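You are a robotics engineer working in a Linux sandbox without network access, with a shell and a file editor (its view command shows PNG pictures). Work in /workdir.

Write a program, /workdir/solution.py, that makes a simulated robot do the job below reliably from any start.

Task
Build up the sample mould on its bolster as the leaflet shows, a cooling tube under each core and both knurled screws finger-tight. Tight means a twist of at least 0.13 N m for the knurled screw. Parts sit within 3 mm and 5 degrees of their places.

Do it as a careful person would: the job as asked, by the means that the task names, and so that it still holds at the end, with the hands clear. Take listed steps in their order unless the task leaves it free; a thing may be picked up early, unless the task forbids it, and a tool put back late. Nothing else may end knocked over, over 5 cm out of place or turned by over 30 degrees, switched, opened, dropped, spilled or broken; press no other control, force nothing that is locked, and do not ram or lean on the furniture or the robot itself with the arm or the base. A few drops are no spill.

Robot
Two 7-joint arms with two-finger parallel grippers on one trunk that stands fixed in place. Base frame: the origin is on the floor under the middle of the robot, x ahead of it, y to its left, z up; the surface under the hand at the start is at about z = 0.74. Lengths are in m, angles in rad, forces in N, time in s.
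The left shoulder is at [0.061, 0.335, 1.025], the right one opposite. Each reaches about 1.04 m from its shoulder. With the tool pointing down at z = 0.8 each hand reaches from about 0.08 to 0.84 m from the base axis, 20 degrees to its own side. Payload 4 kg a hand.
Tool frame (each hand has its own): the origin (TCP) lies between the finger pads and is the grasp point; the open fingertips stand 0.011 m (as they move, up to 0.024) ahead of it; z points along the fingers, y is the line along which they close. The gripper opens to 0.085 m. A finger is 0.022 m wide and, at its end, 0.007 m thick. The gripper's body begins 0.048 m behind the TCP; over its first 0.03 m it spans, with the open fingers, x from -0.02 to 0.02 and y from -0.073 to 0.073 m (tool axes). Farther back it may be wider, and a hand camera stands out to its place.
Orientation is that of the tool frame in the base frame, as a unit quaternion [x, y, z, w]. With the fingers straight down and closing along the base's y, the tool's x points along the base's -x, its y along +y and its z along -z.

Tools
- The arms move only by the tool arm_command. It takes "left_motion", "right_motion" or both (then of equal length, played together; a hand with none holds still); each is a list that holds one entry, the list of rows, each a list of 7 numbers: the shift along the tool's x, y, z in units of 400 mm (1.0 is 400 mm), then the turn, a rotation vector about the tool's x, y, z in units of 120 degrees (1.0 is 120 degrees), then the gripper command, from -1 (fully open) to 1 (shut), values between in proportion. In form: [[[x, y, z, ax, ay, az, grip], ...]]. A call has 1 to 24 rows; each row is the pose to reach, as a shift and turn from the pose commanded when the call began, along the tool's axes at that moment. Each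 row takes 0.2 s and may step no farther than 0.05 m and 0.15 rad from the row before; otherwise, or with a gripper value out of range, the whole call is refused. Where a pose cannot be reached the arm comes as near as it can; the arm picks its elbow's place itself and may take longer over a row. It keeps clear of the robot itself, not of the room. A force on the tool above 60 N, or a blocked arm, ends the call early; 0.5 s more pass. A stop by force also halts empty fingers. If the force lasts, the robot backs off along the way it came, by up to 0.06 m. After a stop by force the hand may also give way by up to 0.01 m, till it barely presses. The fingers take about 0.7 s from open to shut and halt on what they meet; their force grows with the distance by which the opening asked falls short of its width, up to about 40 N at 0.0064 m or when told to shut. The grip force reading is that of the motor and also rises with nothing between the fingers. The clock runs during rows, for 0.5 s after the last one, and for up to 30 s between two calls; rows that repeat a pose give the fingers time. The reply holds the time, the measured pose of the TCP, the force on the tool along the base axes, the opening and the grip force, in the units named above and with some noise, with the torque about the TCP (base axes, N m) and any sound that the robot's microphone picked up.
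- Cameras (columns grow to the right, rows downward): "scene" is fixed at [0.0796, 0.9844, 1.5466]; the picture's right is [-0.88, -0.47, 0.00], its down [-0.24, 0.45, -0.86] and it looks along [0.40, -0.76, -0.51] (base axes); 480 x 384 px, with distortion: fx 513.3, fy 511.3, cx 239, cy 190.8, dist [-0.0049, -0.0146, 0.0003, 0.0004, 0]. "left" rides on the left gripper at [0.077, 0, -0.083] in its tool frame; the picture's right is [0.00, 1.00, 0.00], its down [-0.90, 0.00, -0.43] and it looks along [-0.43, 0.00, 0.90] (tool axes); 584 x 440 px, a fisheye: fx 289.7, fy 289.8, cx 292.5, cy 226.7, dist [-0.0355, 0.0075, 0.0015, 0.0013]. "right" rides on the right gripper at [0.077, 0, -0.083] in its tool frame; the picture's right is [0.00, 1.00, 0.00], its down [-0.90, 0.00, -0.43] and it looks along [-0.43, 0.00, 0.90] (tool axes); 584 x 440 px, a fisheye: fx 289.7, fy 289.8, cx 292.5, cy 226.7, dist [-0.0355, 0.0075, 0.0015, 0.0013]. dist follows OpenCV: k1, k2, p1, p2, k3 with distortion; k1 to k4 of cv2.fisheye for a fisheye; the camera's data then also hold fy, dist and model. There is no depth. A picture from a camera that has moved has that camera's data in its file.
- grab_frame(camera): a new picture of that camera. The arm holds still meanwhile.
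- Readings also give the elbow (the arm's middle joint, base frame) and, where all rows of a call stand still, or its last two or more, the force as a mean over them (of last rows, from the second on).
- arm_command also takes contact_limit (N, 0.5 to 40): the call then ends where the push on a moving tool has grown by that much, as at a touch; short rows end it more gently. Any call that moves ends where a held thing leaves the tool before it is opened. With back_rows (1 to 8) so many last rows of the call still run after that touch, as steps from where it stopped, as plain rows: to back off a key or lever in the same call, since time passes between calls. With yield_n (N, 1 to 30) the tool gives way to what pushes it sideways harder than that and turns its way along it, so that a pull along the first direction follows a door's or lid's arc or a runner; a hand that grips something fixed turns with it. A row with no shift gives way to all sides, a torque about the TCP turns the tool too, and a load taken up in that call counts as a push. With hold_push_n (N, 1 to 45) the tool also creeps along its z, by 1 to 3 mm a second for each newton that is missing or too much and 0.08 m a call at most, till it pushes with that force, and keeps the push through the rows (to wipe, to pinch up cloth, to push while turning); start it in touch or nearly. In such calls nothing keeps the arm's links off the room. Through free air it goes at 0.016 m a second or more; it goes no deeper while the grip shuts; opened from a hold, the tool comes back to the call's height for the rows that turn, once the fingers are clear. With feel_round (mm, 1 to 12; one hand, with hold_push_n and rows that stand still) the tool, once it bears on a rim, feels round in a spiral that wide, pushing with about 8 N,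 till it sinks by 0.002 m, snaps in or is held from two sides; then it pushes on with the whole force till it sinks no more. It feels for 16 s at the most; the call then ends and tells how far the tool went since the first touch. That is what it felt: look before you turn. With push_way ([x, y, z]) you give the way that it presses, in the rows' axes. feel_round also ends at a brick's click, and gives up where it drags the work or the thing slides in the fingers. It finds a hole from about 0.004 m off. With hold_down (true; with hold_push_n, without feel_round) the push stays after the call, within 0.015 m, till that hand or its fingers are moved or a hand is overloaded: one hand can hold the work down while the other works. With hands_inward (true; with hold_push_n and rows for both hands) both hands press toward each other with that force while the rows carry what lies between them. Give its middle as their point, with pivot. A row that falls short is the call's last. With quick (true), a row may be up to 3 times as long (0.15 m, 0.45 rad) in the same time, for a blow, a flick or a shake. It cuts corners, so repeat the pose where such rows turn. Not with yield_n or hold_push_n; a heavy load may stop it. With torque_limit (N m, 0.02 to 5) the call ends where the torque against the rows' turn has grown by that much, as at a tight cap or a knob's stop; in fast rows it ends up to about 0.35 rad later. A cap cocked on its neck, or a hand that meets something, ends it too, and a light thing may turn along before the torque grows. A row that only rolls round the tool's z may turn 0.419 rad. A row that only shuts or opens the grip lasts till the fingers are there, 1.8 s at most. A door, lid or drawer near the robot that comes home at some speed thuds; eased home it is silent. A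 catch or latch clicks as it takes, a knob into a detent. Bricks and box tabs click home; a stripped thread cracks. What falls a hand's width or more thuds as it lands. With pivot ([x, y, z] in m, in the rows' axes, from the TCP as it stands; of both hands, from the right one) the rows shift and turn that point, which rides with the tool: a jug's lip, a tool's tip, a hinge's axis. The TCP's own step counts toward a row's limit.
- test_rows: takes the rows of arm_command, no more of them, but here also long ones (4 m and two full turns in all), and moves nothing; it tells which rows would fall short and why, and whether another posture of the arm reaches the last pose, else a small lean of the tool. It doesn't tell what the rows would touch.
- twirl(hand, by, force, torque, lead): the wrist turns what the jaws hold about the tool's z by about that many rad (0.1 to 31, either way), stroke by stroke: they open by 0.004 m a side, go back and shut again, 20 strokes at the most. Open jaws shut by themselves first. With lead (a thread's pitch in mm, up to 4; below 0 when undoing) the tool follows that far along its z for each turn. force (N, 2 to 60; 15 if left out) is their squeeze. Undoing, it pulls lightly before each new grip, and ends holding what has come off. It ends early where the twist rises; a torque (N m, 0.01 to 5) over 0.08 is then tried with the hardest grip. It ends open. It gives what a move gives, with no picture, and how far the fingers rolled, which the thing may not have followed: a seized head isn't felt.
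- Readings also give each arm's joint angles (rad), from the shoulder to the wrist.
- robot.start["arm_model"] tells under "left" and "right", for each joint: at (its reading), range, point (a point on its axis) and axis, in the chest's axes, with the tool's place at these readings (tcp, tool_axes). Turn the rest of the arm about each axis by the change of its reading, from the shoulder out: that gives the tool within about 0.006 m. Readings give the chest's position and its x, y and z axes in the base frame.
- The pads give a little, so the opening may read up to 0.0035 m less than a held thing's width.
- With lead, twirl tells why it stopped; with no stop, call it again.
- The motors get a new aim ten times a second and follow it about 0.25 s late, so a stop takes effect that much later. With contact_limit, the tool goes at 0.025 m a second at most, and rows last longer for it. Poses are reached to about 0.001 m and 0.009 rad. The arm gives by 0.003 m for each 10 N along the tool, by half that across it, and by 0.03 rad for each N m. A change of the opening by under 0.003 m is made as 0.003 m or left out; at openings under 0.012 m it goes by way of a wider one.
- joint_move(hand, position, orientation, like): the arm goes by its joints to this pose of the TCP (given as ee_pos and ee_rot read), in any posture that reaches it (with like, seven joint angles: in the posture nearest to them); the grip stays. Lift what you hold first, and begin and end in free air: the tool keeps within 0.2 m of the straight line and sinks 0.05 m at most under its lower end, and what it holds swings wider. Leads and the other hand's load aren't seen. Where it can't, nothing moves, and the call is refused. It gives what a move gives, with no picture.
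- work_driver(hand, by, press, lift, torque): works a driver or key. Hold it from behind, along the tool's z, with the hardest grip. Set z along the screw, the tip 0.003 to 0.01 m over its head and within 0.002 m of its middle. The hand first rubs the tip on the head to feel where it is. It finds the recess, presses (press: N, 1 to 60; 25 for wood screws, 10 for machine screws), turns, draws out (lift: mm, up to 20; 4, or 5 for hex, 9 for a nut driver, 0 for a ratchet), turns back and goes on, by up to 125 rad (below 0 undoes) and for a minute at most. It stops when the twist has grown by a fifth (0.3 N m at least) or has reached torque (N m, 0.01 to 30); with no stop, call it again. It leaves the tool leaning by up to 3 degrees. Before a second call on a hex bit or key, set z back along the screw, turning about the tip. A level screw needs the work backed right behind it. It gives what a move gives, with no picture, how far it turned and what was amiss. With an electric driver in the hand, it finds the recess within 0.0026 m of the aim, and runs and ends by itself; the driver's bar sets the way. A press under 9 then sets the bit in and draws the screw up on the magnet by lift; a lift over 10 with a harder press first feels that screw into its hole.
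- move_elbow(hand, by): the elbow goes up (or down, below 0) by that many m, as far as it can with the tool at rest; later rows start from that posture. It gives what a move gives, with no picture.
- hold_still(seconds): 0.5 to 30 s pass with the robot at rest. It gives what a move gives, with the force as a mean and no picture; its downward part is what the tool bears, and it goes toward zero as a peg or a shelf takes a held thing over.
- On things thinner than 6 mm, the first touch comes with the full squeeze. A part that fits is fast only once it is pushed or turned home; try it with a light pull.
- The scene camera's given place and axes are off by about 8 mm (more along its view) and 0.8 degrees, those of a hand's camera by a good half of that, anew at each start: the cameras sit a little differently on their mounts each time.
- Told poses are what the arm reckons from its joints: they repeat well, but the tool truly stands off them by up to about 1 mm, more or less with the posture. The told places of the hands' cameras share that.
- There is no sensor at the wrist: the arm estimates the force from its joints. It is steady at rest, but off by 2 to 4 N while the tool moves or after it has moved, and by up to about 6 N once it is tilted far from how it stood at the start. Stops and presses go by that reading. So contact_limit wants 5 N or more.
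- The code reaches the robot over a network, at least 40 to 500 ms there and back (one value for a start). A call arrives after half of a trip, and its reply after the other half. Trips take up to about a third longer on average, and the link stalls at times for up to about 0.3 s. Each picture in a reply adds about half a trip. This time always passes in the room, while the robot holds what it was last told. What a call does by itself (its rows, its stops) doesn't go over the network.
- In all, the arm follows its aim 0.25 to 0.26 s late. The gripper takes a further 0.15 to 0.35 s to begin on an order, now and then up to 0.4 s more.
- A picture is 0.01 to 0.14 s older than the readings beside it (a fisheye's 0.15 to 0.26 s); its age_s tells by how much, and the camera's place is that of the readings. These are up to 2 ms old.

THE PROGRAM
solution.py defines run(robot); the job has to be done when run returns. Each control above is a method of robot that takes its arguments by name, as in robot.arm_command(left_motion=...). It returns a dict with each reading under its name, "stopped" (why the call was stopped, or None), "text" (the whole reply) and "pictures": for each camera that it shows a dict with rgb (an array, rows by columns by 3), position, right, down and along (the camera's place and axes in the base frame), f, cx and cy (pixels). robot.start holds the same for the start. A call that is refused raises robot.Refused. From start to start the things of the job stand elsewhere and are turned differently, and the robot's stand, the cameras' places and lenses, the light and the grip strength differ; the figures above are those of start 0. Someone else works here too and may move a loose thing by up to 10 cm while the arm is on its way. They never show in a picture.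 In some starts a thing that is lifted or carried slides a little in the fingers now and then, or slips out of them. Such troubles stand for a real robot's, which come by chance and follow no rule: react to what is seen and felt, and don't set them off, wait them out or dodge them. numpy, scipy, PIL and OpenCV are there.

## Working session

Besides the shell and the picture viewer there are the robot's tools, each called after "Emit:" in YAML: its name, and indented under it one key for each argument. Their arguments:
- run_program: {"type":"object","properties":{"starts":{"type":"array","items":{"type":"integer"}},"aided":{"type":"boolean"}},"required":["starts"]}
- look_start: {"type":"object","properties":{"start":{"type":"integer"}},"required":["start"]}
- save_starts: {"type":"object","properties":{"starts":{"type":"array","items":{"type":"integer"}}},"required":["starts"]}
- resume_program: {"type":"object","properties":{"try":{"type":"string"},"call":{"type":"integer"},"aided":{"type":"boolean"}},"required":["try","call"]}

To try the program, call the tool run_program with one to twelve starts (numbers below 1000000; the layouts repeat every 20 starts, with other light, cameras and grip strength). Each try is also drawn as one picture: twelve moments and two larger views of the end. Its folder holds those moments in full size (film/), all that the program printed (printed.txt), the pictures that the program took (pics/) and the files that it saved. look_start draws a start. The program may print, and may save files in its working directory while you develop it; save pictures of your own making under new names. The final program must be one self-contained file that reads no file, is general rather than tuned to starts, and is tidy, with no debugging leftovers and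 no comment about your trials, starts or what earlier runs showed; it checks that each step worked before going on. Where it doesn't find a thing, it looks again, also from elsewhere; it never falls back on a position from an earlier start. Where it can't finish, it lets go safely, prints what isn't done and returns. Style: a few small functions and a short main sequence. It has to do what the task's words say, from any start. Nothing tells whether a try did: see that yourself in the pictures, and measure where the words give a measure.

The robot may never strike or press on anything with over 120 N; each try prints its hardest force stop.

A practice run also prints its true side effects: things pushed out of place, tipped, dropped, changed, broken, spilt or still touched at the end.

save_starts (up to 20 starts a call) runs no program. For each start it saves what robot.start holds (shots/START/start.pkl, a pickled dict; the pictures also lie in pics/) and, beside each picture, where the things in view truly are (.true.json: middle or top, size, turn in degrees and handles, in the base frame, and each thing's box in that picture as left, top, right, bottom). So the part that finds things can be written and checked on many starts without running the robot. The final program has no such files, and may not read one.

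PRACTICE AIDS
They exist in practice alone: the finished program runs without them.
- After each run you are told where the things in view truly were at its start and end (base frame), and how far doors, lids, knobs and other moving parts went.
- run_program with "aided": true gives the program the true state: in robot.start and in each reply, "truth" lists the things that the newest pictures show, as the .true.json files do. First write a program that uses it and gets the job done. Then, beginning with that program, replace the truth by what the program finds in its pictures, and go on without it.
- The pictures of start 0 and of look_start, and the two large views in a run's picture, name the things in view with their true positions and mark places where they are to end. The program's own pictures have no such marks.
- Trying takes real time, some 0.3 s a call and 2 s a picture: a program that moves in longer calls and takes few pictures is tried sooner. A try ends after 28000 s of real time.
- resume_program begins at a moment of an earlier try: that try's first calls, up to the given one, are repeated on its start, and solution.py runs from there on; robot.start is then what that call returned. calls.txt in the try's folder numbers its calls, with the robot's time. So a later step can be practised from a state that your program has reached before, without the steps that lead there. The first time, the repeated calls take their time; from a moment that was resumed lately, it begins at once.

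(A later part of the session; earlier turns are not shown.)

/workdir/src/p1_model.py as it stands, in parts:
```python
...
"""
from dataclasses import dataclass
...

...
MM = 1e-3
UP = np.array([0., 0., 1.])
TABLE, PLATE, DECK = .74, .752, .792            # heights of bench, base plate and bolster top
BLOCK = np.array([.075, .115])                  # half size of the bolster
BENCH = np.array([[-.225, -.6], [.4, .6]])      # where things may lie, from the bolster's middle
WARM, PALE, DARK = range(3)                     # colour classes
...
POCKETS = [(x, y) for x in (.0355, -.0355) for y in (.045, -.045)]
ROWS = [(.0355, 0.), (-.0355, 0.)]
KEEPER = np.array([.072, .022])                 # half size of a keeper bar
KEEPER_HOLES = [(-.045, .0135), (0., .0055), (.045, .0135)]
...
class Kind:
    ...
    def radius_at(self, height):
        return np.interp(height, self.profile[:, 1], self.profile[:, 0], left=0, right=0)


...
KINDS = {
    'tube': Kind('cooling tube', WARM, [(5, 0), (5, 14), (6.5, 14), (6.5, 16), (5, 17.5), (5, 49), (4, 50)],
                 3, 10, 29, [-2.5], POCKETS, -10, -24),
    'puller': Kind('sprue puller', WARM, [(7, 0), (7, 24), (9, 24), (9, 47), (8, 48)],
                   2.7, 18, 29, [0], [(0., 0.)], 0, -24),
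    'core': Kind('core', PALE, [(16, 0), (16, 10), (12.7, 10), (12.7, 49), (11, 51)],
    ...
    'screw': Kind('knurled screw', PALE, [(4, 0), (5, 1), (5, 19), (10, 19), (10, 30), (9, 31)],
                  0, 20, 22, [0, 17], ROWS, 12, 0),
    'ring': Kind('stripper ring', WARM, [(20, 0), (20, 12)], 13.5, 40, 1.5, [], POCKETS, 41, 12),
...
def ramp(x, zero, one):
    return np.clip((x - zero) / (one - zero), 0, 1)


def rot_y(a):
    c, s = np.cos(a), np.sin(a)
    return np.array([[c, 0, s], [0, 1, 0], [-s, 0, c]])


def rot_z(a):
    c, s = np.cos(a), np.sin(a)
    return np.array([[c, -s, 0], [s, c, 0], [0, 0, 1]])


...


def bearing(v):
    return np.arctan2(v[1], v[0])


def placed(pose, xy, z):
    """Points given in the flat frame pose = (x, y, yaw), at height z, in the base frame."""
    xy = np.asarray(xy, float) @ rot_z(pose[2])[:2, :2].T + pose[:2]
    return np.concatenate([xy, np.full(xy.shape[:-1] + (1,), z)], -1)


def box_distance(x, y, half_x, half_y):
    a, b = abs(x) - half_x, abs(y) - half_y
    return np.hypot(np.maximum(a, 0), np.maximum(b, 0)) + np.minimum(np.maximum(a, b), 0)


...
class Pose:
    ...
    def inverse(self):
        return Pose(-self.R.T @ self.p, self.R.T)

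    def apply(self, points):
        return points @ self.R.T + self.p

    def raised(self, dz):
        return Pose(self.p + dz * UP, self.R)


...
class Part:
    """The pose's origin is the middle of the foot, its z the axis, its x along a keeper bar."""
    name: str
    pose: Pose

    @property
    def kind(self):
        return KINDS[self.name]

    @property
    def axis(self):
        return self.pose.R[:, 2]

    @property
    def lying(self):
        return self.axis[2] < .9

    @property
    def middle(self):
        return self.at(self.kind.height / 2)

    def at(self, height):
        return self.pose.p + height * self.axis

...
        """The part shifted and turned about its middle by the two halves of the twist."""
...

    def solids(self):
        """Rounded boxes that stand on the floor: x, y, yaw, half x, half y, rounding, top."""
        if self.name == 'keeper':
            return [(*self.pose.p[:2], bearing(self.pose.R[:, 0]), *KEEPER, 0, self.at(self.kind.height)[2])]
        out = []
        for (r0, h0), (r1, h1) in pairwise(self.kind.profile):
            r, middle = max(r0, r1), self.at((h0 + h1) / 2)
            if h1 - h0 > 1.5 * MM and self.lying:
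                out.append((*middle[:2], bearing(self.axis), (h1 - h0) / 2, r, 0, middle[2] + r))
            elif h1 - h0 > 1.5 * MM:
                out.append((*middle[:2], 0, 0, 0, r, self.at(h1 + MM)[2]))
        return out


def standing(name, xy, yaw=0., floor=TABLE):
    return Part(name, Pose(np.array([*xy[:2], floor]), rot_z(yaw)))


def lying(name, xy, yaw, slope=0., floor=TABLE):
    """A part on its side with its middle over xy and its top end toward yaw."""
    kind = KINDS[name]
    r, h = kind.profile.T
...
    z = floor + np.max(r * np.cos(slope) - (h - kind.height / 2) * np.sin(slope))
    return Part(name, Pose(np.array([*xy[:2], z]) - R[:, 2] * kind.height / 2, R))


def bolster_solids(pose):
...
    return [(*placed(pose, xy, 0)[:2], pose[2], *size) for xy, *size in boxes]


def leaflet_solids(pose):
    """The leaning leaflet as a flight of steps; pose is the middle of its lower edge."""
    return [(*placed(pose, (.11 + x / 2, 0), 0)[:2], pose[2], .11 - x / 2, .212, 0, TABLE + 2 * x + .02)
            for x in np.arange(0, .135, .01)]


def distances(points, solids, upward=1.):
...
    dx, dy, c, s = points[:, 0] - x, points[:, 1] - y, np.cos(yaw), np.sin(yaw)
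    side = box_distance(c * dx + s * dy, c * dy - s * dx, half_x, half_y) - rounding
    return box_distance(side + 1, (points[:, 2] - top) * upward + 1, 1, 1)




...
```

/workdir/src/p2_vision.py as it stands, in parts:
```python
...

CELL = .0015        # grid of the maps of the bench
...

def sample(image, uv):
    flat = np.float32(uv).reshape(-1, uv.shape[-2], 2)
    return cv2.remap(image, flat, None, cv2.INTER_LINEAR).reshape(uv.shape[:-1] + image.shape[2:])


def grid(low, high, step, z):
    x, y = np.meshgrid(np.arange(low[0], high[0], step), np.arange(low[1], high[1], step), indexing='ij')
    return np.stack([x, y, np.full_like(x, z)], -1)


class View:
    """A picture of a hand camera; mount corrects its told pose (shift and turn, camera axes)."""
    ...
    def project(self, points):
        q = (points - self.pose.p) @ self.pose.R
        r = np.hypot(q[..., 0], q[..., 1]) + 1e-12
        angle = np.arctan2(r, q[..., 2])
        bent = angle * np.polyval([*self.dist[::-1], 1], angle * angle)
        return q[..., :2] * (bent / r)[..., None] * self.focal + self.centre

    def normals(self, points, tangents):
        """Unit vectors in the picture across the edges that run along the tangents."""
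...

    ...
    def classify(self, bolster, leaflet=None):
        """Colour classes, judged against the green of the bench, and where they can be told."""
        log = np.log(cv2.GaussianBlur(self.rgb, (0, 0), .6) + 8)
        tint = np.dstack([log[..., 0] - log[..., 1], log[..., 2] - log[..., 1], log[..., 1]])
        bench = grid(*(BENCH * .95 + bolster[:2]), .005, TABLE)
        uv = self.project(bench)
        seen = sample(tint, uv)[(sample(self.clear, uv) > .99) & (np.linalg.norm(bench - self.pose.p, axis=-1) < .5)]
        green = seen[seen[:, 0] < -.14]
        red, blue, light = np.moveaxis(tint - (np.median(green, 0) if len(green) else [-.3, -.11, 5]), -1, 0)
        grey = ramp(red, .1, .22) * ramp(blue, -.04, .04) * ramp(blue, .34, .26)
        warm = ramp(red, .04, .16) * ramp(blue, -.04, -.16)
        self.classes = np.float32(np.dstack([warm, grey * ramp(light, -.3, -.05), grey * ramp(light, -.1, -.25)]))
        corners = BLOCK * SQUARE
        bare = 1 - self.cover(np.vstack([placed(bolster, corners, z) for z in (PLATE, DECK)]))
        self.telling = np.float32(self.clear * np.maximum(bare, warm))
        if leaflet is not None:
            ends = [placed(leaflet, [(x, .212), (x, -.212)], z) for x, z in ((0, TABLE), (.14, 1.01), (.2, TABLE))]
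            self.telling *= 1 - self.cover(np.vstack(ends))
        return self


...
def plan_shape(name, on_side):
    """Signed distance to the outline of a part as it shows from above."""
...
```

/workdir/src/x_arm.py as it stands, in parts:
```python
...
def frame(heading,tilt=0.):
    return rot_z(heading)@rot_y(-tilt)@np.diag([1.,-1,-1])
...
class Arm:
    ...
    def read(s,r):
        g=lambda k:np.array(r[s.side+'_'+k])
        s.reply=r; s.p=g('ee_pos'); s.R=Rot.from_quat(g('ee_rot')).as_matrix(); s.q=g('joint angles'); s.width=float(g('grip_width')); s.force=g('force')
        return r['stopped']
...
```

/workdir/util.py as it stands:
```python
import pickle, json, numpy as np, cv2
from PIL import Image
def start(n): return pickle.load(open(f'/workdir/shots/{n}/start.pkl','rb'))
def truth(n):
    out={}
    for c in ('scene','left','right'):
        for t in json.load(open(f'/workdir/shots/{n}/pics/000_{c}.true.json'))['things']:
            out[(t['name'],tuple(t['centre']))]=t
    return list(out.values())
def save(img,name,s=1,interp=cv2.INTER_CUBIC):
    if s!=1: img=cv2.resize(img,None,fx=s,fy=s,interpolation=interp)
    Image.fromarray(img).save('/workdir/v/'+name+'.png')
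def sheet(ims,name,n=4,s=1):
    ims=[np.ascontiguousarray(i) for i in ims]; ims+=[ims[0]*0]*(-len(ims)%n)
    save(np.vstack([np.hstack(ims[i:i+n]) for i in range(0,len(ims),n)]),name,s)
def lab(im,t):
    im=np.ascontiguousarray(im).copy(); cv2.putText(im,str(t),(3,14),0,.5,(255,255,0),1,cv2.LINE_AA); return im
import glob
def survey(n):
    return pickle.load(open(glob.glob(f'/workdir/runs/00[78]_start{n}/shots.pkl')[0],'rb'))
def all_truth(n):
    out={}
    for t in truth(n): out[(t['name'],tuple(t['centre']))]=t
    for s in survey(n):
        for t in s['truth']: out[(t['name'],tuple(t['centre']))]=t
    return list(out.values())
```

View /workdir/v/close.png

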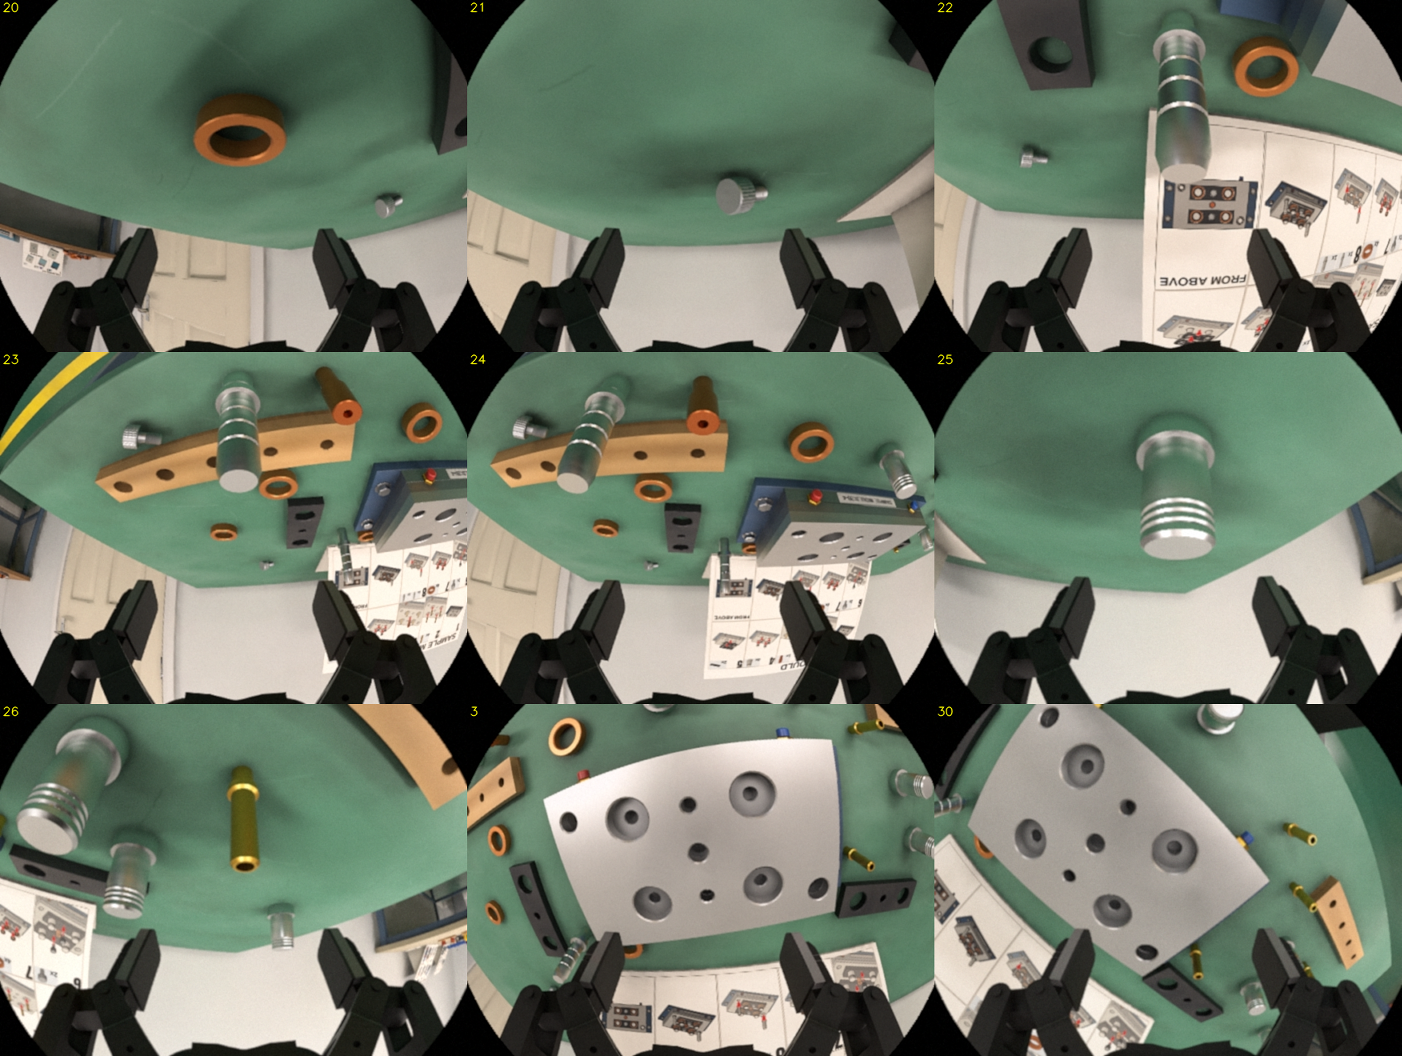

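View /workdir/start0/pics/000_scene.png

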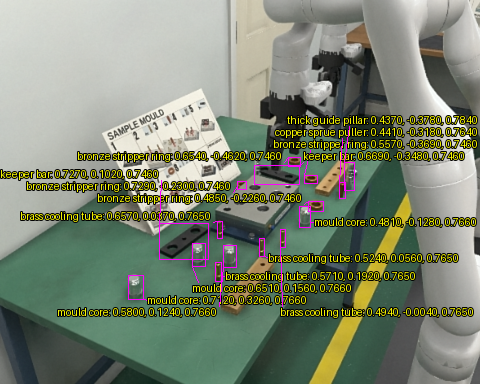

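```bash
cd /workdir && python - <<'E'
import re
s=open('src/p1_model.py').read()
s=s.replace("TABLE, PLATE, DECK = .74, .754, .792 ","TABLE, PLATE, DECK = .74, .752, .792 ")
s=s.replace("""    boxes = [((0, 0), *BLOCK, 0, DECK), ((0, 0), .083, .145, 0, PLATE)]
    boxes += [((x, y), 0, 0, .01, PLATE + .01) for x in (.045, -.045) for y in (.129, -.129)]
    boxes += [((-.082, y), .004, 0, .007, .779) for y in (.078, -.078)]
""","""    """+'"""The block, its base plate, the bolt heads and the hose nipples."""'+"""
    boxes = [((0, 0), *BLOCK, 0, DECK), ((0, 0), .076, .145, 0, PLATE)]
    boxes += [((x, y), 0, 0, .0095, PLATE + .009) for x in (.046, -.046) for y in (.13, -.13)]
    boxes += [((-.084, y), .009, .007, 0, PLATE + .02) for y in (.085, -.085)]
""")
s=s.replace('''"""Signed distance of each point to the nearest solid; height counts 'upward' times."""''','''"""Signed distances of the points (columns) to the solids (rows); height counts 'upward' times."""''')
s=s.replace("* upward + 1, 1, 1).min(0)","* upward + 1, 1, 1)")
s=s.replace("x, y, yaw, half_x, half_y, rounding, top = np.array(solids).T[..., None]","x, y, yaw, half_x, half_y, rounding, top = np.reshape(solids, (-1, 7)).T[..., None]")
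s=s.replace("    R = rot_z(yaw) @ rot_y(np.pi / 2 - slope)\n","    R = rot_z(yaw + np.pi) @ rot_y(slope - np.pi / 2)\n")
open('src/p1_model.py','w').write(s)
E
cat > src/p3_fit.py <<'E'
def inside(part, points):
    """Which points, given in the part's own frame, lie in its metal."""
    x, y, z = np.moveaxis(points, -1, 0)
    kind, r = part.kind, np.hypot(x, y)
    if part.name in ('keeper', 'ring'):
        return (plan_shape(part.name, False)(x, y) < -.2 * MM) & (z > 0) & (z < kind.height)
    return r < kind.radius_at(z) - .2 * MM


def edge_curves(part, eye):
    """The part's rims, and its flanks as seen from the eye, as rows of points in its own frame."""
    kind = part.kind
    if part.name == 'keeper':
        rims = [(x, r, h) for x, r in KEEPER_HOLES for h in (0, kind.height)]
        lines = [line for h in (0, kind.height) for line in pairwise(placed((0, 0, 0), KEEPER * SQUARE[[*range(4), 0]], h))]
    else:
        rims = [(0, r, h) for r, h in kind.profile] + [(0, kind.bore, h) for h in (0, kind.height) if kind.bore]
        lines = [(rot_z(a) @ (r0, 0, h0), rot_z(a) @ (r1, 0, h1))
                 for (r0, h0), (r1, h1) in pairwise(kind.profile) if h1 - h0 > 3 * MM
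                 for a in bearing(eye) + np.arccos(min(1, r0 / np.hypot(*eye[:2]))) * np.array([1, -1])]
    curves = [np.linspace(a, b, int(np.linalg.norm(b - a) / .002) + 3)[1:-1] for a, b in lines]
    for x, r, h in rims:
        a = np.arange(0, 2 * np.pi, .0015 / r)
        curves.append(np.column_stack([x + r * np.cos(a), r * np.sin(a), np.full_like(a, h)]))
    return curves


def visible_edges(part, view, solids):
    """Points of the part's edges that neither it nor the solids hide, and their normals in the view."""
    eye = part.pose.inverse().apply(view.pose.p)
    curves = edge_curves(part, eye)
    points, tangents = np.vstack(curves), unit(np.vstack([np.gradient(c, axis=0) for c in curves]))
    rays = points + np.arange(.001, .09, .0015)[:, None, None] * unit(eye - points)
    far = part.pose.apply(rays[::3].reshape(-1, 3))
    hidden = (distances(far, near(solids, part.middle, .12)) < -MM).reshape(-1, len(points))
    points, tangents = part.pose.apply(points), tangents @ part.pose.R.T
    shown = ~inside(part, rays).any(0) & ~hidden.any(0) & (sample(view.clear, view.project(points[None]))[0] > .99)
    return points[shown], view.normals(points[shown], tangents[shown])


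def edge_strengths(view, points, normals):
    """How sharply the colour changes along each normal, in half pixels from -SPAN to SPAN."""
    lines = view.project(points)[:, None] + np.arange(-SPAN, SPAN + .1, .5)[:, None] * normals[:, None]
    change = ndimage.gaussian_filter1d(np.log(sample(view.rgb, lines) + 20), 1.6, axis=1, order=1)
    change = np.linalg.norm(change, axis=-1)
    return change / (change + .05)


def fit_edges(part, views, solids, reach):
    """The part moved, within about reach, onto its edges in the views; and their strength in each."""
    turns = [UP] * (part.lying or part.name == 'keeper') + [part.pose.R[:, 1]] * part.lying
    lever = max(part.kind.height / 2, KEEPER[0] * (part.name == 'keeper'))
    twists = np.vstack([np.eye(3, 6)] + [np.r_[0, 0, 0, axis / lever] for axis in turns])
    scatter = np.random.default_rng(0).normal(size=(500, len(twists)))
    for spread in reach / np.array([2, 4, 12]):
        edges = [visible_edges(part, view, solids) for view in views]
        if min(len(points) for points, _ in edges) < 10:
            return part, np.zeros(len(views))
        strength = np.vstack([edge_strengths(view, *edge) for view, edge in zip(views, edges)])
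        gains = np.hstack([[np.sum((view.project(p + MM * (t[:3] + np.cross(t[3:], p - part.middle))) - view.project(p)) * n, 1)
                            for t in twists] for view, (p, n) in zip(views, edges)]) / MM
        blurred = ndimage.gaussian_filter1d(strength, spread * abs(gains[:2]).mean(), axis=1)
        best = np.zeros(len(twists))
        for shrink in (1, .5, .25, .12):
            tries = best + scatter * spread * shrink
            at = np.clip(np.rint(2 * (tries @ gains + SPAN)), 0, 4 * SPAN).astype(int)
            best = tries[np.argsort(blurred[np.arange(len(blurred)), at].sum(1))[-8:]].mean(0)
        part = part.nudged(best @ twists)
    owner = np.repeat(range(len(views)), [len(points) for points, _ in edges])
    at = np.clip(np.rint(2 * (best @ gains + SPAN)), 0, 4 * SPAN).astype(int)
    return part, ndimage.mean(strength[np.arange(len(at)), at], owner, range(len(views)))
E
python - <<'E'
s=open('/workdir/src/p1_model.py').read()
s=s.replace("from itertools import product","from itertools import pairwise, product")
s=s.replace("POCKETS = [","SQUARE = np.array([(1, 1), (-1, 1), (-1, -1), (1, -1)])\nPOCKETS = [")
s=s.replace("def bearing(v):","def unit(v):\n    return v / (np.linalg.norm(v, axis=-1, keepdims=True) + 1e-12)\n\n\ndef bearing(v):")
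s=s.replace("""    def solids(self):
        \"\"\"Rounded""","""    def nudged(self, twist):
        \"\"\"The part shifted and turned about its middle by the two halves of the twist.\"\"\"
        R = Rotation.from_rotvec(twist[3:]).as_matrix() @ self.pose.R
        return Part(self.name, Pose(self.middle + twist[:3] - R[:, 2] * self.kind.height / 2, R))

    def solids(self):
        \"\"\"Rounded""")
s=s.replace("in zip(self.kind.profile, self.kind.profile[1:])","in pairwise(self.kind.profile)")
s+='''

def near(solids, point, reach):
    """Those of the solids that stand within reach of the point, seen from above."""
    return np.array(solids)[distances(np.array([[*point[:2], TABLE]]), solids)[:, 0] < reach]
'''
open('/workdir/src/p1_model.py','w').write(s)
s=open('/workdir/src/p2_vision.py').read()
s=s.replace("CELL = .0015        # grid of the maps of the bench","CELL = .0015        # grid of the maps of the bench\nSPAN = 24           # pixels searched to either side of an edge")
s=s.replace("""        t = self.project(points + MM * tangents) - self.project(points)
        return t[:, ::-1] * [1, -1] / (np.linalg.norm(t, axis=1, keepdims=True) + 1e-9)""","""        return unit(self.project(points + MM * tangents) - self.project(points))[:, ::-1] * [1, -1]""")
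s=s.replace("BLOCK * [(1, 1), (-1, 1), (-1, -1), (1, -1)]","BLOCK * SQUARE").replace("BLOCK * list(product((1, -1), repeat=2))","BLOCK * SQUARE")
open('/workdir/src/p2_vision.py','w').write(s)
E
cat > t13.py <<'E'
import time
for f in ('p1_model','p2_vision','p3_fit'): exec(open(f'src/{f}.py').read())
from util import *
from collections import defaultdict
C=pickle.load(open('cand.pkl','rb')); cal=pickle.load(open('cal.pkl','rb'))
NM={'brass cooling tube':'tube','mould core':'core','bronze stripper ring':'ring','keeper bar':'keeper','copper sprue puller':'puller','thick guide pillar':'thick','thin guide pillar':'thin','knurled screw':'screw'}
def draw(view,part,solids,half=40,s=4):
    p,n=visible_edges(part,view,solids); c=view.project(part.middle)
    M=np.float32([[s,0,(half-c[0])*s],[0,s,(half-c[1])*s]])
    im=cv2.warpAffine(np.uint8(view.rgb),M,(2*half*s,)*2,flags=cv2.INTER_CUBIC)
    for u in view.project(p): cv2.circle(im,tuple(np.int32(np.rint((u-c+half)*s))),0,(255,0,255),2)
    return im
if __name__=='__main__':
  err=defaultdict(list); ims=[]; t0=time.time(); k=0
  for n in range(20):
    b,lf,racks,G=C[n]; S=survey(n); T=all_truth(n)
    V=[View(s['pic'],cal[n,s['hand']][:6]) for s in S if s['tag']=='spin']
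    fixed=bolster_solids(b)+racks
    for t in T:
        name=NM[t['name']]; c=np.array(t['centre'])
        if t.get('tilt',0)>30 or name=='screw': continue
        if np.linalg.norm(c[:2]-b[:2])>.2: continue
        if abs(c[2]-TABLE-KINDS[name].height/2)>.003: continue
        g=[(s,p,R) for s,nm,p,R in G if nm==name and R[2,2]>.9 and np.linalg.norm(p[:2]-c[:2])<.006]
        if not g: continue
        P=Part(name,Pose(g[0][1]+np.random.normal(size=3)*[.002,.002,.001],g[0][2]))
        vs=sorted(V,key=lambda v:-len(visible_edges(P,v,fixed)[0])/np.linalg.norm(v.pose.p-c)**2)[:3]
        Q,sc=fit_edges(P,vs,fixed,.006); k+=1
        e=(Q.middle-c)*1e3; err[name].append([*e,sc.min()])
        if np.abs(e).max()>2.5 and len(ims)<12: ims.append(lab(draw(vs[0],Q,fixed),f'{n} {name} {e.round(1)} {sc.min():.2f}'))
  for kk,v in err.items(): v=np.array(v); print(kk,len(v),'med',np.median(v,0).round(2),'p90',np.percentile(abs(v),90,0).round(2),'minscore',v[:,3].min().round(2))
  print((time.time()-t0)/k)
  if ims: sheet(ims,'fit',4)
E
python t13.py
```

```text
Traceback (most recent call last):
  File "/workdir/t13.py", line 28, in <module>
    Q,sc=fit_edges(P,vs,fixed,.006); k+=1
         ~~~~~~~~~^^^^^^^^^^^^^^^^^
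  File "<string>", line 51, in fit_edges
TypeError: can't multiply sequence by non-int of type 'numpy.bool'
```

```bash
cd /workdir && sed -i 's/return self.axis\[2\] < .9/return bool(self.axis[2] < .9)/' src/p1_model.py && python t13.py
```

```text
tube 22 med [ 0.31  0.5  -0.85  0.68] p90 [1.62 1.57 3.08 0.73] minscore 0.62
core 23 med [ 0.42  0.1  -0.67  0.6 ] p90 [1.62 1.45 1.76 0.64] minscore 0.52
ring 15 med [ 0.06  0.32 -0.86  0.73] p90 [1.44 1.69 1.6  0.76] minscore 0.69
puller 9 med [-0.54  0.71 -0.39  0.69] p90 [1.08 1.35 1.26 0.73] minscore 0.64
keeper 8 med [0.8  0.87 0.16 0.65] p90 [2.22 1.17 1.62 0.69] minscore 0.56
thick 2 med [ 0.04 -0.38  1.42  0.56] p90 [0.77 1.07 1.43 0.57] minscore 0.54
thin 2 med [-0.24 -0.35  0.97  0.56] p90 [0.5  0.91 1.19 0.56] minscore 0.55
0.16901418309152863
```

```bash
cd /workdir && cat > src/p4_arm.py <<'E'
# ------------------------------------------------------------------ the arms

UPPER, FORE, HAND = .4208, .3143, .3095         # links, from the shoulder to the TCP
LIMITS = np.array([3.05, 2.19, 3.05, 2.53, 3.05, 2.04, 3.05])
LENS = np.array([.077, 0, -.083])
OPEN, PAD = .085, .011                          # widest opening, half width of a finger


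def facing(heading, tilt=0.):
    """Tool axes: fingers down, camera toward the heading, and the fingers leaning that way by tilt."""
    return rot_z(heading) @ rot_y(-tilt) @ np.diag([1., -1, -1])


def fingertip(opening):
    """How far the fingertips stand ahead of the TCP."""
    return np.sqrt(.0575 ** 2 - (.037 - (OPEN - opening) / 2) ** 2) - .033


@cache
def hand_shape(width, opening):
    """Points all over the hand, in the tool frame, as its fingers go between two openings."""
    inner, outer, tip = width / 2 / MM, opening / 2 / MM, fingertip(min(width, opening)) / MM
    boxes = [(5, -11, 11, inner, outer + 7.7, tip - 7, tip), (6, -11, 11, inner, outer + 13.5, tip - 39, tip - 7),
             (10, -15, 15, inner, outer + 33, tip - 50, tip - 39), (12, -20, 20, inner, outer + 42, -48, tip - 50),
             (12, -20, 20, 0, 75, -95, -48), (16, -40, 40, 0, 40, -200, -95), (24, -47, 47, 0, 47, -310, -200),
             (12, -55, -32, 0, 17, -117, -78), (12, 40, 98, 0, 25, -112, -78), (12, 37, 82, 0, 45, -155, -135)]
    half = []
    for step, *ends in boxes:
        ends = np.reshape(ends, (3, 2))
        points = np.array(list(product(*[np.linspace(a, b, int((b - a) / step) + 2) for a, b in ends])))
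        half.extend(points[np.isclose(points[..., None], ends).any((1, 2))])
    return np.vstack([half, np.multiply(half, (1, -1, 1))]) * MM


class Arm:
    def __init__(self, robot, side):
        self.robot, self.side, self.sign = robot, side, 1 if side == 'left' else -1
        self.shoulder = np.array([.06, .33 * self.sign, 1.025])
        self.senses = np.array([-self.sign, 1, self.sign, 1, self.sign, 1, self.sign])
        self.mount, self.opening, self.load = np.zeros(6), OPEN, None
        self.read(robot.start)

    def read(self, reply):
        """Takes in the readings of a reply, and tells why the call was stopped, if it was."""
        position, rotation, joints, self.width = (
            np.array(reply[f'{self.side}_{key}']) for key in ('ee_pos', 'ee_rot', 'joint angles', 'grip_width'))
        self.pose, self.joints = Pose(position, Rotation.from_quat(rotation).as_matrix()), joints
        self.text = reply['text']
        return reply['stopped']

    def azimuth(self, point):
        return bearing(point - self.shoulder)

    def posture(self, pose):
        """Joint angles, with the elbow up, that put the tool there; None if it is out of reach."""
        wrist = pose.p - HAND * pose.R[:, 2] - self.shoulder
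        d = np.linalg.norm(wrist)
        if not .25 < d < .73:
            return None
        bend = np.arccos((d * d - UPPER ** 2 - FORE ** 2) / (2 * UPPER * FORE))
        lean = np.arccos(wrist[2] / d) - np.arccos((UPPER ** 2 + d * d - FORE ** 2) / (2 * UPPER * d))
        M = (rot_z(bearing(wrist)) @ rot_y(lean + bend)).T @ pose.R @ rot_z(np.pi)
        side = 1 if M[0, 2] > 0 else -1
        roll, pitch = bearing(side * M[:, 2]), side * np.arccos(np.clip(M[2, 2], -1, 1))
        spin = bearing(((rot_z(roll) @ rot_y(pitch)).T @ M)[:, 0])
        joints = np.array([bearing(wrist), lean, 0, bend, roll, pitch, spin])
        return joints * self.senses if (abs(joints) < LIMITS - .1).all() else None

    def forward(self, joints):
        a = joints * self.senses
        upper = rot_z(a[0]) @ rot_y(a[1])
        fore = upper @ rot_z(a[2]) @ rot_y(a[3])
        hand = fore @ rot_z(a[4]) @ rot_y(a[5]) @ rot_z(a[6] + np.pi)
        return Pose(self.shoulder + UPPER * upper[:, 2] + FORE * fore[:, 2] + HAND * hand[:, 2], hand)

    def strain(self, pose):
        """How awkward it is for this arm to work at the pose and to rise from it."""
        postures = [self.posture(pose), self.posture(pose.raised(.12))]
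        if any(joints is None for joints in postures):
            return np.inf
        swing, _, _, bend, _, pitch, spin = np.transpose(postures)
        return (.015 * spin[0] ** 2 + .1 * ramp(swing[0], .3, 1.3) + .3 * ramp(bend.min(), .7, .2)
                + .3 * ramp(abs(pitch).min(), .4, 0))

    def shape(self):
        """Points all over the hand and what it holds, in the tool frame."""
        if self.load is None:
            return hand_shape(self.opening, self.opening)
        width = float(self.load.kind.width)
        return np.vstack([hand_shape(width, width), self.load.hull()])

    def jump(self, pose):
        """Goes to the pose by the joints."""
        return self.read(self.robot.joint_move(
            hand=self.side, position=pose.p.tolist(), orientation=Rotation.from_matrix(pose.R).as_quat().tolist(),
            like=self.posture(pose).tolist()))

    def slide(self, pose=None, step=.02, **options):
        """Goes to the pose in a straight line, in rows of about that step."""
        move = self.pose.inverse() @ (pose or self.pose)
        shift, turn = move.p / .4, Rotation.from_matrix(move.R).as_rotvec() / np.radians(120)
        count = int(np.clip(np.linalg.norm(move.p) / step + 1, 1, 24))
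        rows = [[*(np.r_[shift, turn] * k / count).tolist(), 1 - 2 * self.opening / OPEN] for k in range(1, count + 1)]
        return self.read(self.robot.arm_command(**{self.side + '_motion': [rows]}, **options))

    def grip(self, opening):
        self.opening = float(opening)
        self.slide()

    def look(self):
        self.read(self.robot.hold_still(seconds=.5))
        return View(self.robot.grab_frame(camera=self.side)['pictures'][self.side], self.mount)
E
cat > src/p5_plan.py <<'E'
# ------------------------------------------------------------------ planning

SPARE = .0015                       # between a fingertip and what the part rests on
APPROACH, RELEASE = .01, .007       # how much wider than a part the fingers are before and after
FLOOR = (0, 0, 0, 2, 2, 0, TABLE)


@dataclass
class Move:
    cost: float
    arm: Arm
    part: Part
    goal: Part
    pick: Pose
    place: Pose


def clearances(points, solids, upward=3.):
    """The least distance of the points to each solid that comes near them."""
    solids = near(solids, points.mean(0), .3)
    low = points[points[:, 2] < max(solids[:, 6].max(), points[:, 2].min()) + .01]
    return distances(low, solids, upward).min(1)


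def easiest(arm, poses, shape, solids, budget):
    """Cost and index of the tool pose that is best to reach and keeps the hand clearest."""
    best, strains = (budget, None), [arm.strain(pose) for pose in poses]
    for i in np.argsort(strains):
        if strains[i] >= best[0]:
            break
        gaps = clearances(poses[i].apply(shape), solids)
        cost = strains[i] + np.exp(-gaps / .0025).sum()
        if cost < best[0] and gaps.min() > .5 * MM:
            best = cost, i
    return best


def hold(part, tilt, offset):
    """Pose of the tool in the part's frame, the fingers leaning from its axis and off it."""
    R = facing(0, tilt)
    tip = np.array([offset, 0, part.kind.tips + PAD * abs(np.sin(tilt))])
    if part.lying:
        lowest = part.pose.apply(tip)[2] - PAD * abs((part.pose.R @ R)[2, 0])
        tip[0] += offset + (part.bottom + SPARE - lowest) / part.pose.R[2, 0]
    return Pose(tip - R[:, 2] * fingertip(part.kind.width), R)


def holds(part, goal):
    """The ways to hold the part on its way to the goal, each with its drawback, best first."""
    tilts, offsets, best = (0, 12, -12, 24, -24, 36), (0, 4, -4, 7, -7), (0, 0)
    if part.name == 'keeper':
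        offsets = (25, -25, 30, -30)
    elif goal.lying:
        tilts, offsets, best = (-90, -78, -102, -66, -114, -54, -126), (0, 3), (-90, 0)
    elif part.lying:
        tilts, offsets = (-14, -20, -26, -32, -38, -44), (0, 3)
    ways = [(.004 * abs(tilt - best[0]) + .03 * (abs(offset) - abs(offsets[0])), tilt, offset)
            for tilt in tilts for offset in offsets]
    return [(drawback, hold(part, np.radians(tilt), offset * MM)) for drawback, tilt, offset in sorted(ways)]


def spins(part):
    """The poses in which the part looks the same."""
    count = 1 if part.lying else 2 if part.name == 'keeper' else 24
    return [Part(part.name, Pose(part.pose.p, part.pose.R @ rot_z(2 * np.pi * k / count))) for k in range(count)]


def best_move(arms, part, goals, solids):
    """The best way for one of the arms to bring the part to one of the goals, or None."""
    width, best = float(part.kind.width), Move(9., *[None] * 5)
    parts, goals = spins(part), [spin for goal in goals for spin in spins(goal)]
    for (drawback, grasp), arm in product(holds(part, goals[0]), arms):
        picks, places = ([spin.pose @ grasp for spin in group] for group in (parts, goals))
        first, i = easiest(arm, picks, hand_shape(width, width + APPROACH), solids, best.cost - drawback)
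        if i is not None:
            second, k = easiest(arm, places, hand_shape(width, width + RELEASE), solids, best.cost - drawback - first)
            if k is not None:
                best = Move(drawback + first + second, arm, parts[i], goals[k], picks[i], places[k])
    return best if best.arm else None


def free_spots(bench, part):
    """A few roomy places on the bench, within easy reach, where the part may be put down."""
    points = grid(*(BENCH * .85 + bench.bolster[:2]), .02, TABLE).reshape(-1, 3)
    room = distances(points, bench.solids(part)[1:]).min(0)
    reach = np.hypot(points[:, 0] - .06, abs(points[:, 1]) - .33)
    merit = np.minimum(room, .07) - .1 * abs(reach - .48) - .03 * np.linalg.norm(points - part.middle, axis=1)
    return points[np.argsort(-merit)[:12:4]]


def plan(bench, part, goal):
    """The move that brings the part to its seat, or else one that makes that possible."""
    solids, name = bench.solids(part), part.name
    if not part.lying or name == 'screw':
        move = best_move(bench.arms, part, [goal], solids)
        if move:
            return move
    spots = free_spots(bench, part)
    upright = [standing(name, xy, np.pi / 2) for xy in spots if name != 'screw']
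    headfirst = [lying(name, xy, np.pi + turn + min(bench.arms, key=lambda arm: abs(arm.azimuth(xy))).azimuth(xy))
                 for xy in spots for turn in (0, .5, -.5) if part.lying]
    for extra, goals in ((10, upright), (20, headfirst)):
        move = goals and best_move(bench.arms, part, goals, solids)
        if move:
            return replace(move, cost=move.cost + extra)
    return None
E
python - <<'E'
s=open('/workdir/src/p1_model.py').read()
s=s.replace("from dataclasses import dataclass\n","from dataclasses import dataclass, replace\nfrom functools import cache\n")
s=s.replace("""    def at(self, height):
        return self.pose.p + height * self.axis
""","""    @property
    def bottom(self):
        return self.hull()[:, 2].min()

    def at(self, height):
        return self.pose.p + height * self.axis

    def hull(self):
        \"\"\"Points all round the part.\"\"\"
        if self.name == 'keeper':
            return self.pose.apply(np.vstack([placed((0, 0, 0), KEEPER * SQUARE, h) for h in (0, self.kind.height)]))
        return self.pose.apply(np.array([(r * np.cos(a), r * np.sin(a), h)
                                         for r, h in self.kind.profile for a in np.arange(8) * np.pi / 4]))
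""")
s=s.replace("0, 20, 22, [0, 17], ROWS, 12, 0)","0, 20, 16, [0, 17], ROWS, 12, 0)")
open('/workdir/src/p1_model.py','w').write(s)
E
cat > t14.py <<'E'
import time,sys
for f in ('p1_model','p2_vision','p3_fit','p4_arm','p5_plan'): exec(open(f'src/{f}.py').read())
from util import *
C=pickle.load(open('cand.pkl','rb'))
class Rb: pass
class B:
    def solids(s,without=None): return [FLOOR]+s.fixed+[q for p in s.loose+s.seated if p is not without for q in p.solids()]
for n in map(int,sys.argv[1:]):
    b,lf,racks,G=C[n]; r=Rb(); r.start=start(n)
    bench=B(); bench.arms=[Arm(r,'left'),Arm(r,'right')]; bench.bolster=b
    bench.fixed=bolster_solids(b)+leaflet_solids(lf)+racks; got=[]
    for s,name,p,R in G:
        if R[2,2]<.9: R=R@rot_z(np.pi)
        elif name=='screw': continue
        P=Part(name,Pose(p,R)); m=P.middle; rel=m[:2]-b[:2]
        if (rel<BENCH[0]).any() or (rel>BENCH[1]).any() or abs(rel[1])>.56: continue
        if distances(m[None],bench.fixed).min()<.002: continue
        if any(distances(np.r_[m[:2],.741][None],q.solids()).min()<.006 for q in got): continue
        if sum(q.name==name for q in got)>=len(P.kind.seats): continue
        got.append(P)
    bench.loose=got; bench.seated=[]; out=[]; t0=time.time()
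    for name,kind in KINDS.items():
        for xy in kind.seats:
            goal=Part(name,Pose(placed(b,xy,DECK+kind.home),rot_z(b[2]+np.pi/2)))
            for tr in range(3):
                ms=[(plan(bench,p,goal),p) for p in bench.loose if p.name==name]; ms=[m for m in ms if m[0]]
                if not ms: out.append(f'{name}:NONE'); break
                m,p=min(ms,key=lambda m:m[0].cost); bench.loose.remove(p)
                tl=np.degrees(np.arccos(-m.pick.R[2,2]))
                w=float(kind.width); g=clearances(m.pick.apply(hand_shape(w,w+APPROACH)),bench.solids()).min()*1e3
                if m.cost>.9 or tl>13: out.append(f'{name}:{m.arm.side[0]} c{m.cost:.1f} t{tl:.0f} g{g:.1f}')
                if m.cost<10: bench.seated.append(goal); break
                bench.loose.append(m.goal)
    print(n,round(time.time()-t0),' | '.join(out))
E
python t14.py $(seq 0 9) > /tmp/a.txt & python t14.py $(seq 10 19) > /tmp/b.txt; wait; cat /tmp/a.txt /tmp/b.txt
```

```text
Still running in the background as job /tmp/bash_jobs.1000/7ce4b9b3790a (pid 3061).
```

```bash
cat /tmp/a.txt /tmp/b.txt; top -bn1 | head -12
```

```text
top - 05:58:34 up  2:38,  0 users,  load average: 2.02, 1.75, 0.97
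Tasks: 83 total, 3 running, 80 sleep, 0 d-sleep, 0 stopped, 0 zombie
%Cpu(s): 71.4 us, 28.6 sy,  0.0 ni,  0.0 id,  0.0 wa,  0.0 hi,  0.0 si,  0.0 st 
MiB Mem :   3984.7 total,   3410.0 free,    476.0 used,    319.8 buff/cache     
MiB Swap:      0.0 total,      0.0 free,      0.0 used.   3508.7 avail Mem 

  PID USER      PR  NI    VIRT    RES    SHR S  %CPU  %MEM     TIME+ COMMAND
 3070 agent     20   0  517904 112416  52152 R 101.9   2.8   9:24.98 python3.13
 3067 agent     20   0  515388 109616  52108 R  97.1   2.7   9:23.36 python3.13
    1 root      10 -10   65984  13468  10072 S   0.0   0.3   0:33.37 process_a+
    2 root      20   0       0      0      0 S   0.0   0.0   0:00.00 kthreadd
    3 root      20   0       0      0      0 S   0.0   0.0   0:00.00 pool_work+
```

```bash
kill -- -$(cat /tmp/bash_jobs.1000/7ce4b9b3790a/pid); cd /workdir && export OMP_NUM_THREADS=1 OPENBLAS_NUM_THREADS=1 && timeout 300 python -u -m cProfile -o /tmp/prof t14.py 0; python -c "
import pstats; pstats.Stats('/tmp/prof').sort_stats('tottime').print_stats(8)" | tail -16
```

```text
0 91 keeper:l c1.0 t12 g4.5 | screw:r c0.5 t64 g13.5 | screw:r c0.6 t64 g5.9 | ring:NONE
         5955847 function calls (5937683 primitive calls) in 91.671 seconds

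   Ordered by: internal time
   List reduced from 2504 to 8 due to restriction <8>

   ncalls  tottime  percall  cumtime  percall filename:lineno(function)
    45638   42.587    0.001   48.491    0.001 <string>:103(box_distance)
    22819   26.356    0.001   75.546    0.003 <string>:208(distances)
   201998    5.986    0.000    5.986    0.000 {built-in method builtins.abs}
    10754    3.090    0.000   80.961    0.008 <string>:18(clearances)
   121504    2.264    0.000    5.759    0.000 <string>:54(posture)
   461299    1.317    0.000    1.317    0.000 {built-in method numpy.array}
   192936    1.130    0.000    1.130    0.000 {method 'reduce' of 'numpy.ufunc' objects}
    10826    0.661    0.000    0.661    0.000 <string>:119(apply)
```

```bash
cd /workdir && python - <<'E'
s=open('src/p1_model.py').read()
s=s.replace("return np.hypot(np.maximum(a, 0), np.maximum(b, 0)) + np.minimum(np.maximum(a, b), 0)","return np.sqrt(np.maximum(a, 0) ** 2 + np.maximum(b, 0) ** 2) + np.minimum(np.maximum(a, b), 0)")
open('src/p1_model.py','w').write(s)
s=open('src/p5_plan.py').read()
a=s.index("def clearances"); b=s.index("def easiest")
s=s[:a]+'''def clearances(points, solids):
    """How near the points come to each of the solids close by; height counts threefold."""
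    close = solids[distances(points[::23], solids).min(1) < .035]
    gaps = [distances(points[points[:, 2] < solid[6] + .006], solid, 3).min(initial=1) for solid in close]
    return np.array(gaps + [1.])


'''+s[b:]
s=s.replace("""    best, strains = (budget, None), [arm.strain(pose) for pose in poses]
""","""    best, strains = (budget, None), [arm.strain(pose) for pose in poses]
    solids = near(solids, poses[0].p, .4)
""").replace("if strains[i] >= best[0]:","if strains[i] >= best[0] - .05:")
open('src/p5_plan.py','w').write(s)
E
export OMP_NUM_THREADS=1 OPENBLAS_NUM_THREADS=1 && timeout 300 python -u -m cProfile -o /tmp/prof t14.py 0; python -c "
import pstats; pstats.Stats('/tmp/prof').sort_stats('tottime').print_stats(6)" | tail -10; python -c "
exec(open('src/p1_model.py').read());exec(open('src/p4_arm.py').read()); print(hand_shape(.04,.05).shape)"
```

```text
   ncalls  tottime  percall  cumtime  percall filename:lineno(function)
    12096    0.246    0.000    0.632    0.000 <string>:54(posture)
    92/89    0.099    0.001    0.105    0.001 {built-in method _imp.create_dynamic}
    62842    0.094    0.000    0.094    0.000 {built-in method numpy.array}
      514    0.074    0.000    0.074    0.000 {built-in method marshal.loads}
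    29415    0.067    0.000    0.112    0.000 <string>:84(rot_z)
    38981    0.054    0.000    0.054    0.000 <string>:93(bearing)


(1804, 3)Traceback (most recent call last):
  File "<frozen runpy>", line 203, in _run_module_as_main
  File "<frozen runpy>", line 88, in _run_code
    main()
    ~~~~^^
    runctx(code, globs, None, options.outfile, options.sort)
    ~~~~~~^^^^^^^^^^^^^^^^^^^^^^^^^^^^^^^^^^^^^^^^^^^^^^^^^^
    return _pyprofile._Utils(Profile).runctx(statement, globals, locals,
           ~~~~~~~~~~~~~~~~~~~~~~~~~~~~~~~~~^^^^^^^^^^^^^^^^^^^^^^^^^^^^
                                             filename, sort)
                                             ^^^^^^^^^^^^^^^
    prof.runctx(statement, globals, locals)
    ~~~~~~~~~~~^^^^^^^^^^^^^^^^^^^^^^^^^^^^
    exec(cmd, globals, locals)
    ~~~~^^^^^^^^^^^^^^^^^^^^^^
  File "t14.py", line 30, in <module>
    w=float(kind.width); g=clearances(m.pick.apply(hand_shape(w,w+APPROACH)),bench.solids()).min()*1e3
                           ~~~~~~~~~~^^^^^^^^^^^^^^^^^^^^^^^^^^^^^^^^^^^^^^^^^^^^^^^^^^^^^^^
  File "<string>", line 20, in clearances
TypeError: only integer scalar arrays can be converted to a scalar index
```

```bash
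cd /workdir && sed -i 's/def solids(s,without=None): return \(.*\)$/def solids(s,without=None): return np.array(\1)/' t14.py && python -c "
exec(open('src/p1_model.py').read());exec(open('src/p4_arm.py').read())
from scipy.spatial import cKDTree
for k in (11,13,17,23):
  print(k,[ (lambda h:(lambda d:(d.max().round(3),d[h[:,2]>-.1].max().round(3)))(cKDTree(h[::k]).query(h)[0]))(hand_shape(w,w+.01)) for w in (.01,.025,.044)])"
sed -i 's/points\[::23\], solids).min(1) < .035/points[::13], solids).min(1) < .045/' src/p5_plan.py
export OMP_NUM_THREADS=1 OPENBLAS_NUM_THREADS=1 && timeout 300 python -u -m cProfile -o /tmp/prof t14.py 0; python -c "
import pstats; pstats.Stats('/tmp/prof').sort_stats('tottime').print_stats(6)" | tail -10
```

```text
11 [(np.float64(0.05), np.float64(0.028)), (np.float64(0.05), np.float64(0.028)), (np.float64(0.05), np.float64(0.028))]
13 [(np.float64(0.064), np.float64(0.028)), (np.float64(0.064), np.float64(0.028)), (np.float64(0.064), np.float64(0.028))]
17 [(np.float64(0.053), np.float64(0.033)), (np.float64(0.053), np.float64(0.033)), (np.float64(0.053), np.float64(0.033))]
23 [(np.float64(0.058), np.float64(0.057)), (np.float64(0.058), np.float64(0.057)), (np.float64(0.058), np.float64(0.057))]
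0 23 keeper:l c1.0 t12 g4.5 | screw:r c0.5 t64 g13.5 | screw:r c0.6 t64 g5.9 | ring:NONE

   ncalls  tottime  percall  cumtime  percall filename:lineno(function)
   300336    5.271    0.000    5.898    0.000 <string>:103(box_distance)
   150168    4.965    0.000   11.316    0.000 <string>:208(distances)
     9158    2.990    0.000   14.613    0.002 <string>:18(clearances)
   119248    2.103    0.000    5.383    0.000 <string>:54(posture)
   708629    0.703    0.000    0.703    0.000 {built-in method builtins.abs}
   442682    0.684    0.000    0.684    0.000 {built-in method numpy.array}
```

```bash
cd /workdir && sed -i 's/points\[::13\]/points[::11]/; s/tilts, offsets = (-14, -20, -26, -32, -38, -44), (0, 3)/tilts, offsets, best = (-14, -20, -26, -32, -38, -44), (0, 3), (-32, 0)/' src/p5_plan.py && cat >> t14.py <<'E'
                if 0: pass
E
sed -i '$d' t14.py; python - <<'E'
s=open('/workdir/t14.py').read()
s=s.replace("if not ms: out.append(f'{name}:NONE'); break","if not ms: out.append(f'{name}:NONE{[(p.middle-[*b[:2],0]).round(3).tolist() for p in bench.loose if p.name==name]}'); break")
open('/workdir/t14.py','w').write(s)
E
export OMP_NUM_THREADS=1 OPENBLAS_NUM_THREADS=1; timeout 500 python -u t14.py $(seq 0 9) > /tmp/a.txt & timeout 500 python -u t14.py $(seq 10 19) > /tmp/b.txt; wait; cat /tmp/a.txt /tmp/b.txt
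```

```text
0 16 keeper:l c1.0 t12 g4.5 | screw:r c0.4 t64 g13.5 | screw:r c0.6 t64 g5.9 | ring:NONE[[0.108, -0.109, 0.746]]
1 14 puller:NONE[[-0.081, -0.017, 0.749]] | core:l c0.2 t24 g11.5 | screw:r c20.3 t12 g8.2 | screw:l c0.5 t52 g4.5 | screw:l c20.8 t12 g3.6 | screw:l c0.5 t58 g4.5
2 20 screw:r c1.3 t58 g2.3 | screw:l c20.2 t0 g9.9 | screw:r c0.5 t64 g11.9
3 25 tube:l c0.1 t24 g1000.0 | screw:r c0.5 t52 g4.5 | screw:r c1.3 t58 g0.6 | ring:r c0.9 t12 g4.5
4 10 keeper:l c1.9 t36 g4.5 | screw:r c20.2 t24 g13.5 | screw:r c20.1 t0 g13.5 | screw:r c20.1 t0 g13.5 | screw:r c20.1 t0 g13.5 | screw:r c20.1 t0 g13.5 | screw:r c20.1 t0 g13.5
5 18 screw:l c20.2 t0 g7.5 | screw:r c0.5 t64 g13.5 | screw:l c20.3 t0 g13.5 | screw:r c0.5 t64 g13.5
6 17 screw:r c0.4 t64 g11.0 | screw:l c0.5 t64 g10.3
7 11 keeper:r c1.4 t12 g3.9 | screw:r c20.1 t0 g13.5 | screw:l c1.0 t58 g3.8 | screw:r c20.2 t0 g12.2 | screw:l c1.0 t58 g3.8
8 14 keeper:r c1.0 t12 g4.5 | screw:r c20.2 t0 g13.5 | screw:r c20.1 t0 g13.5 | screw:r c20.1 t0 g13.5 | screw:r c20.1 t0 g13.5 | screw:r c20.1 t0 g13.5 | screw:r c20.1 t0 g13.5
9 12 screw:r c0.5 t64 g13.5 | screw:r c20.2 t0 g13.5 | screw:r c0.8 t46 g13.5
10 11 screw:r c2.7 t52 g0.7 | screw:r c20.2 t0 g13.5 | screw:r c20.1 t0 g13.5 | screw:r c20.1 t0 g13.5
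11 11 core:r c0.2 t24 g24.2 | screw:l c0.4 t64 g13.5 | screw:NONE[[-0.072, -0.338, 0.75]]
12 9 tube:l c0.1 t24 g27.0 | tube:l c0.2 t24 g7.6 | keeper:l c1.1 t12 g4.5 | keeper:r c1.1 t12 g4.5 | screw:r c0.4 t58 g13.5 | screw:l c0.5 t64 g13.5 | thick:r c0.2 t24 g36.4
13 16 tube:NONE[[-0.081, -0.031, 0.746]] | screw:r c0.7 t52 g9.7 | screw:r c20.3 t12 g13.1 | screw:r c0.6 t58 g13.5
14 11 keeper:l c1.1 t12 g3.6 | screw:l c1.1 t52 g2.8 | screw:l c1.1 t46 g4.3
15 11 screw:r c0.5 t58 g13.5 | screw:r c20.3 t36 g13.5 | screw:r c0.4 t58 g10.2
16 14 tube:l c10.5 t52 g6.2 | keeper:r c1.9 t36 g4.5 | screw:r c0.6 t64 g13.5 | screw:r c20.2 t0 g13.5 | screw:r c20.1 t0 g13.5 | screw:r c20.1 t0 g13.5
17 10 screw:r c0.5 t64 g13.5 | screw:NONE[[0.132, -0.106, 0.75]] | thick:r c0.2 t24 g1000.0
18 15 screw:r c20.4 t0 g13.5 | screw:l c0.7 t52 g4.5 | screw:NONE[[0.081, -0.136, 0.764]]
19 12 keeper:r c0.9 t12 g4.5 | screw:r c0.4 t58 g13.5 | screw:r c0.6 t64 g9.7
```

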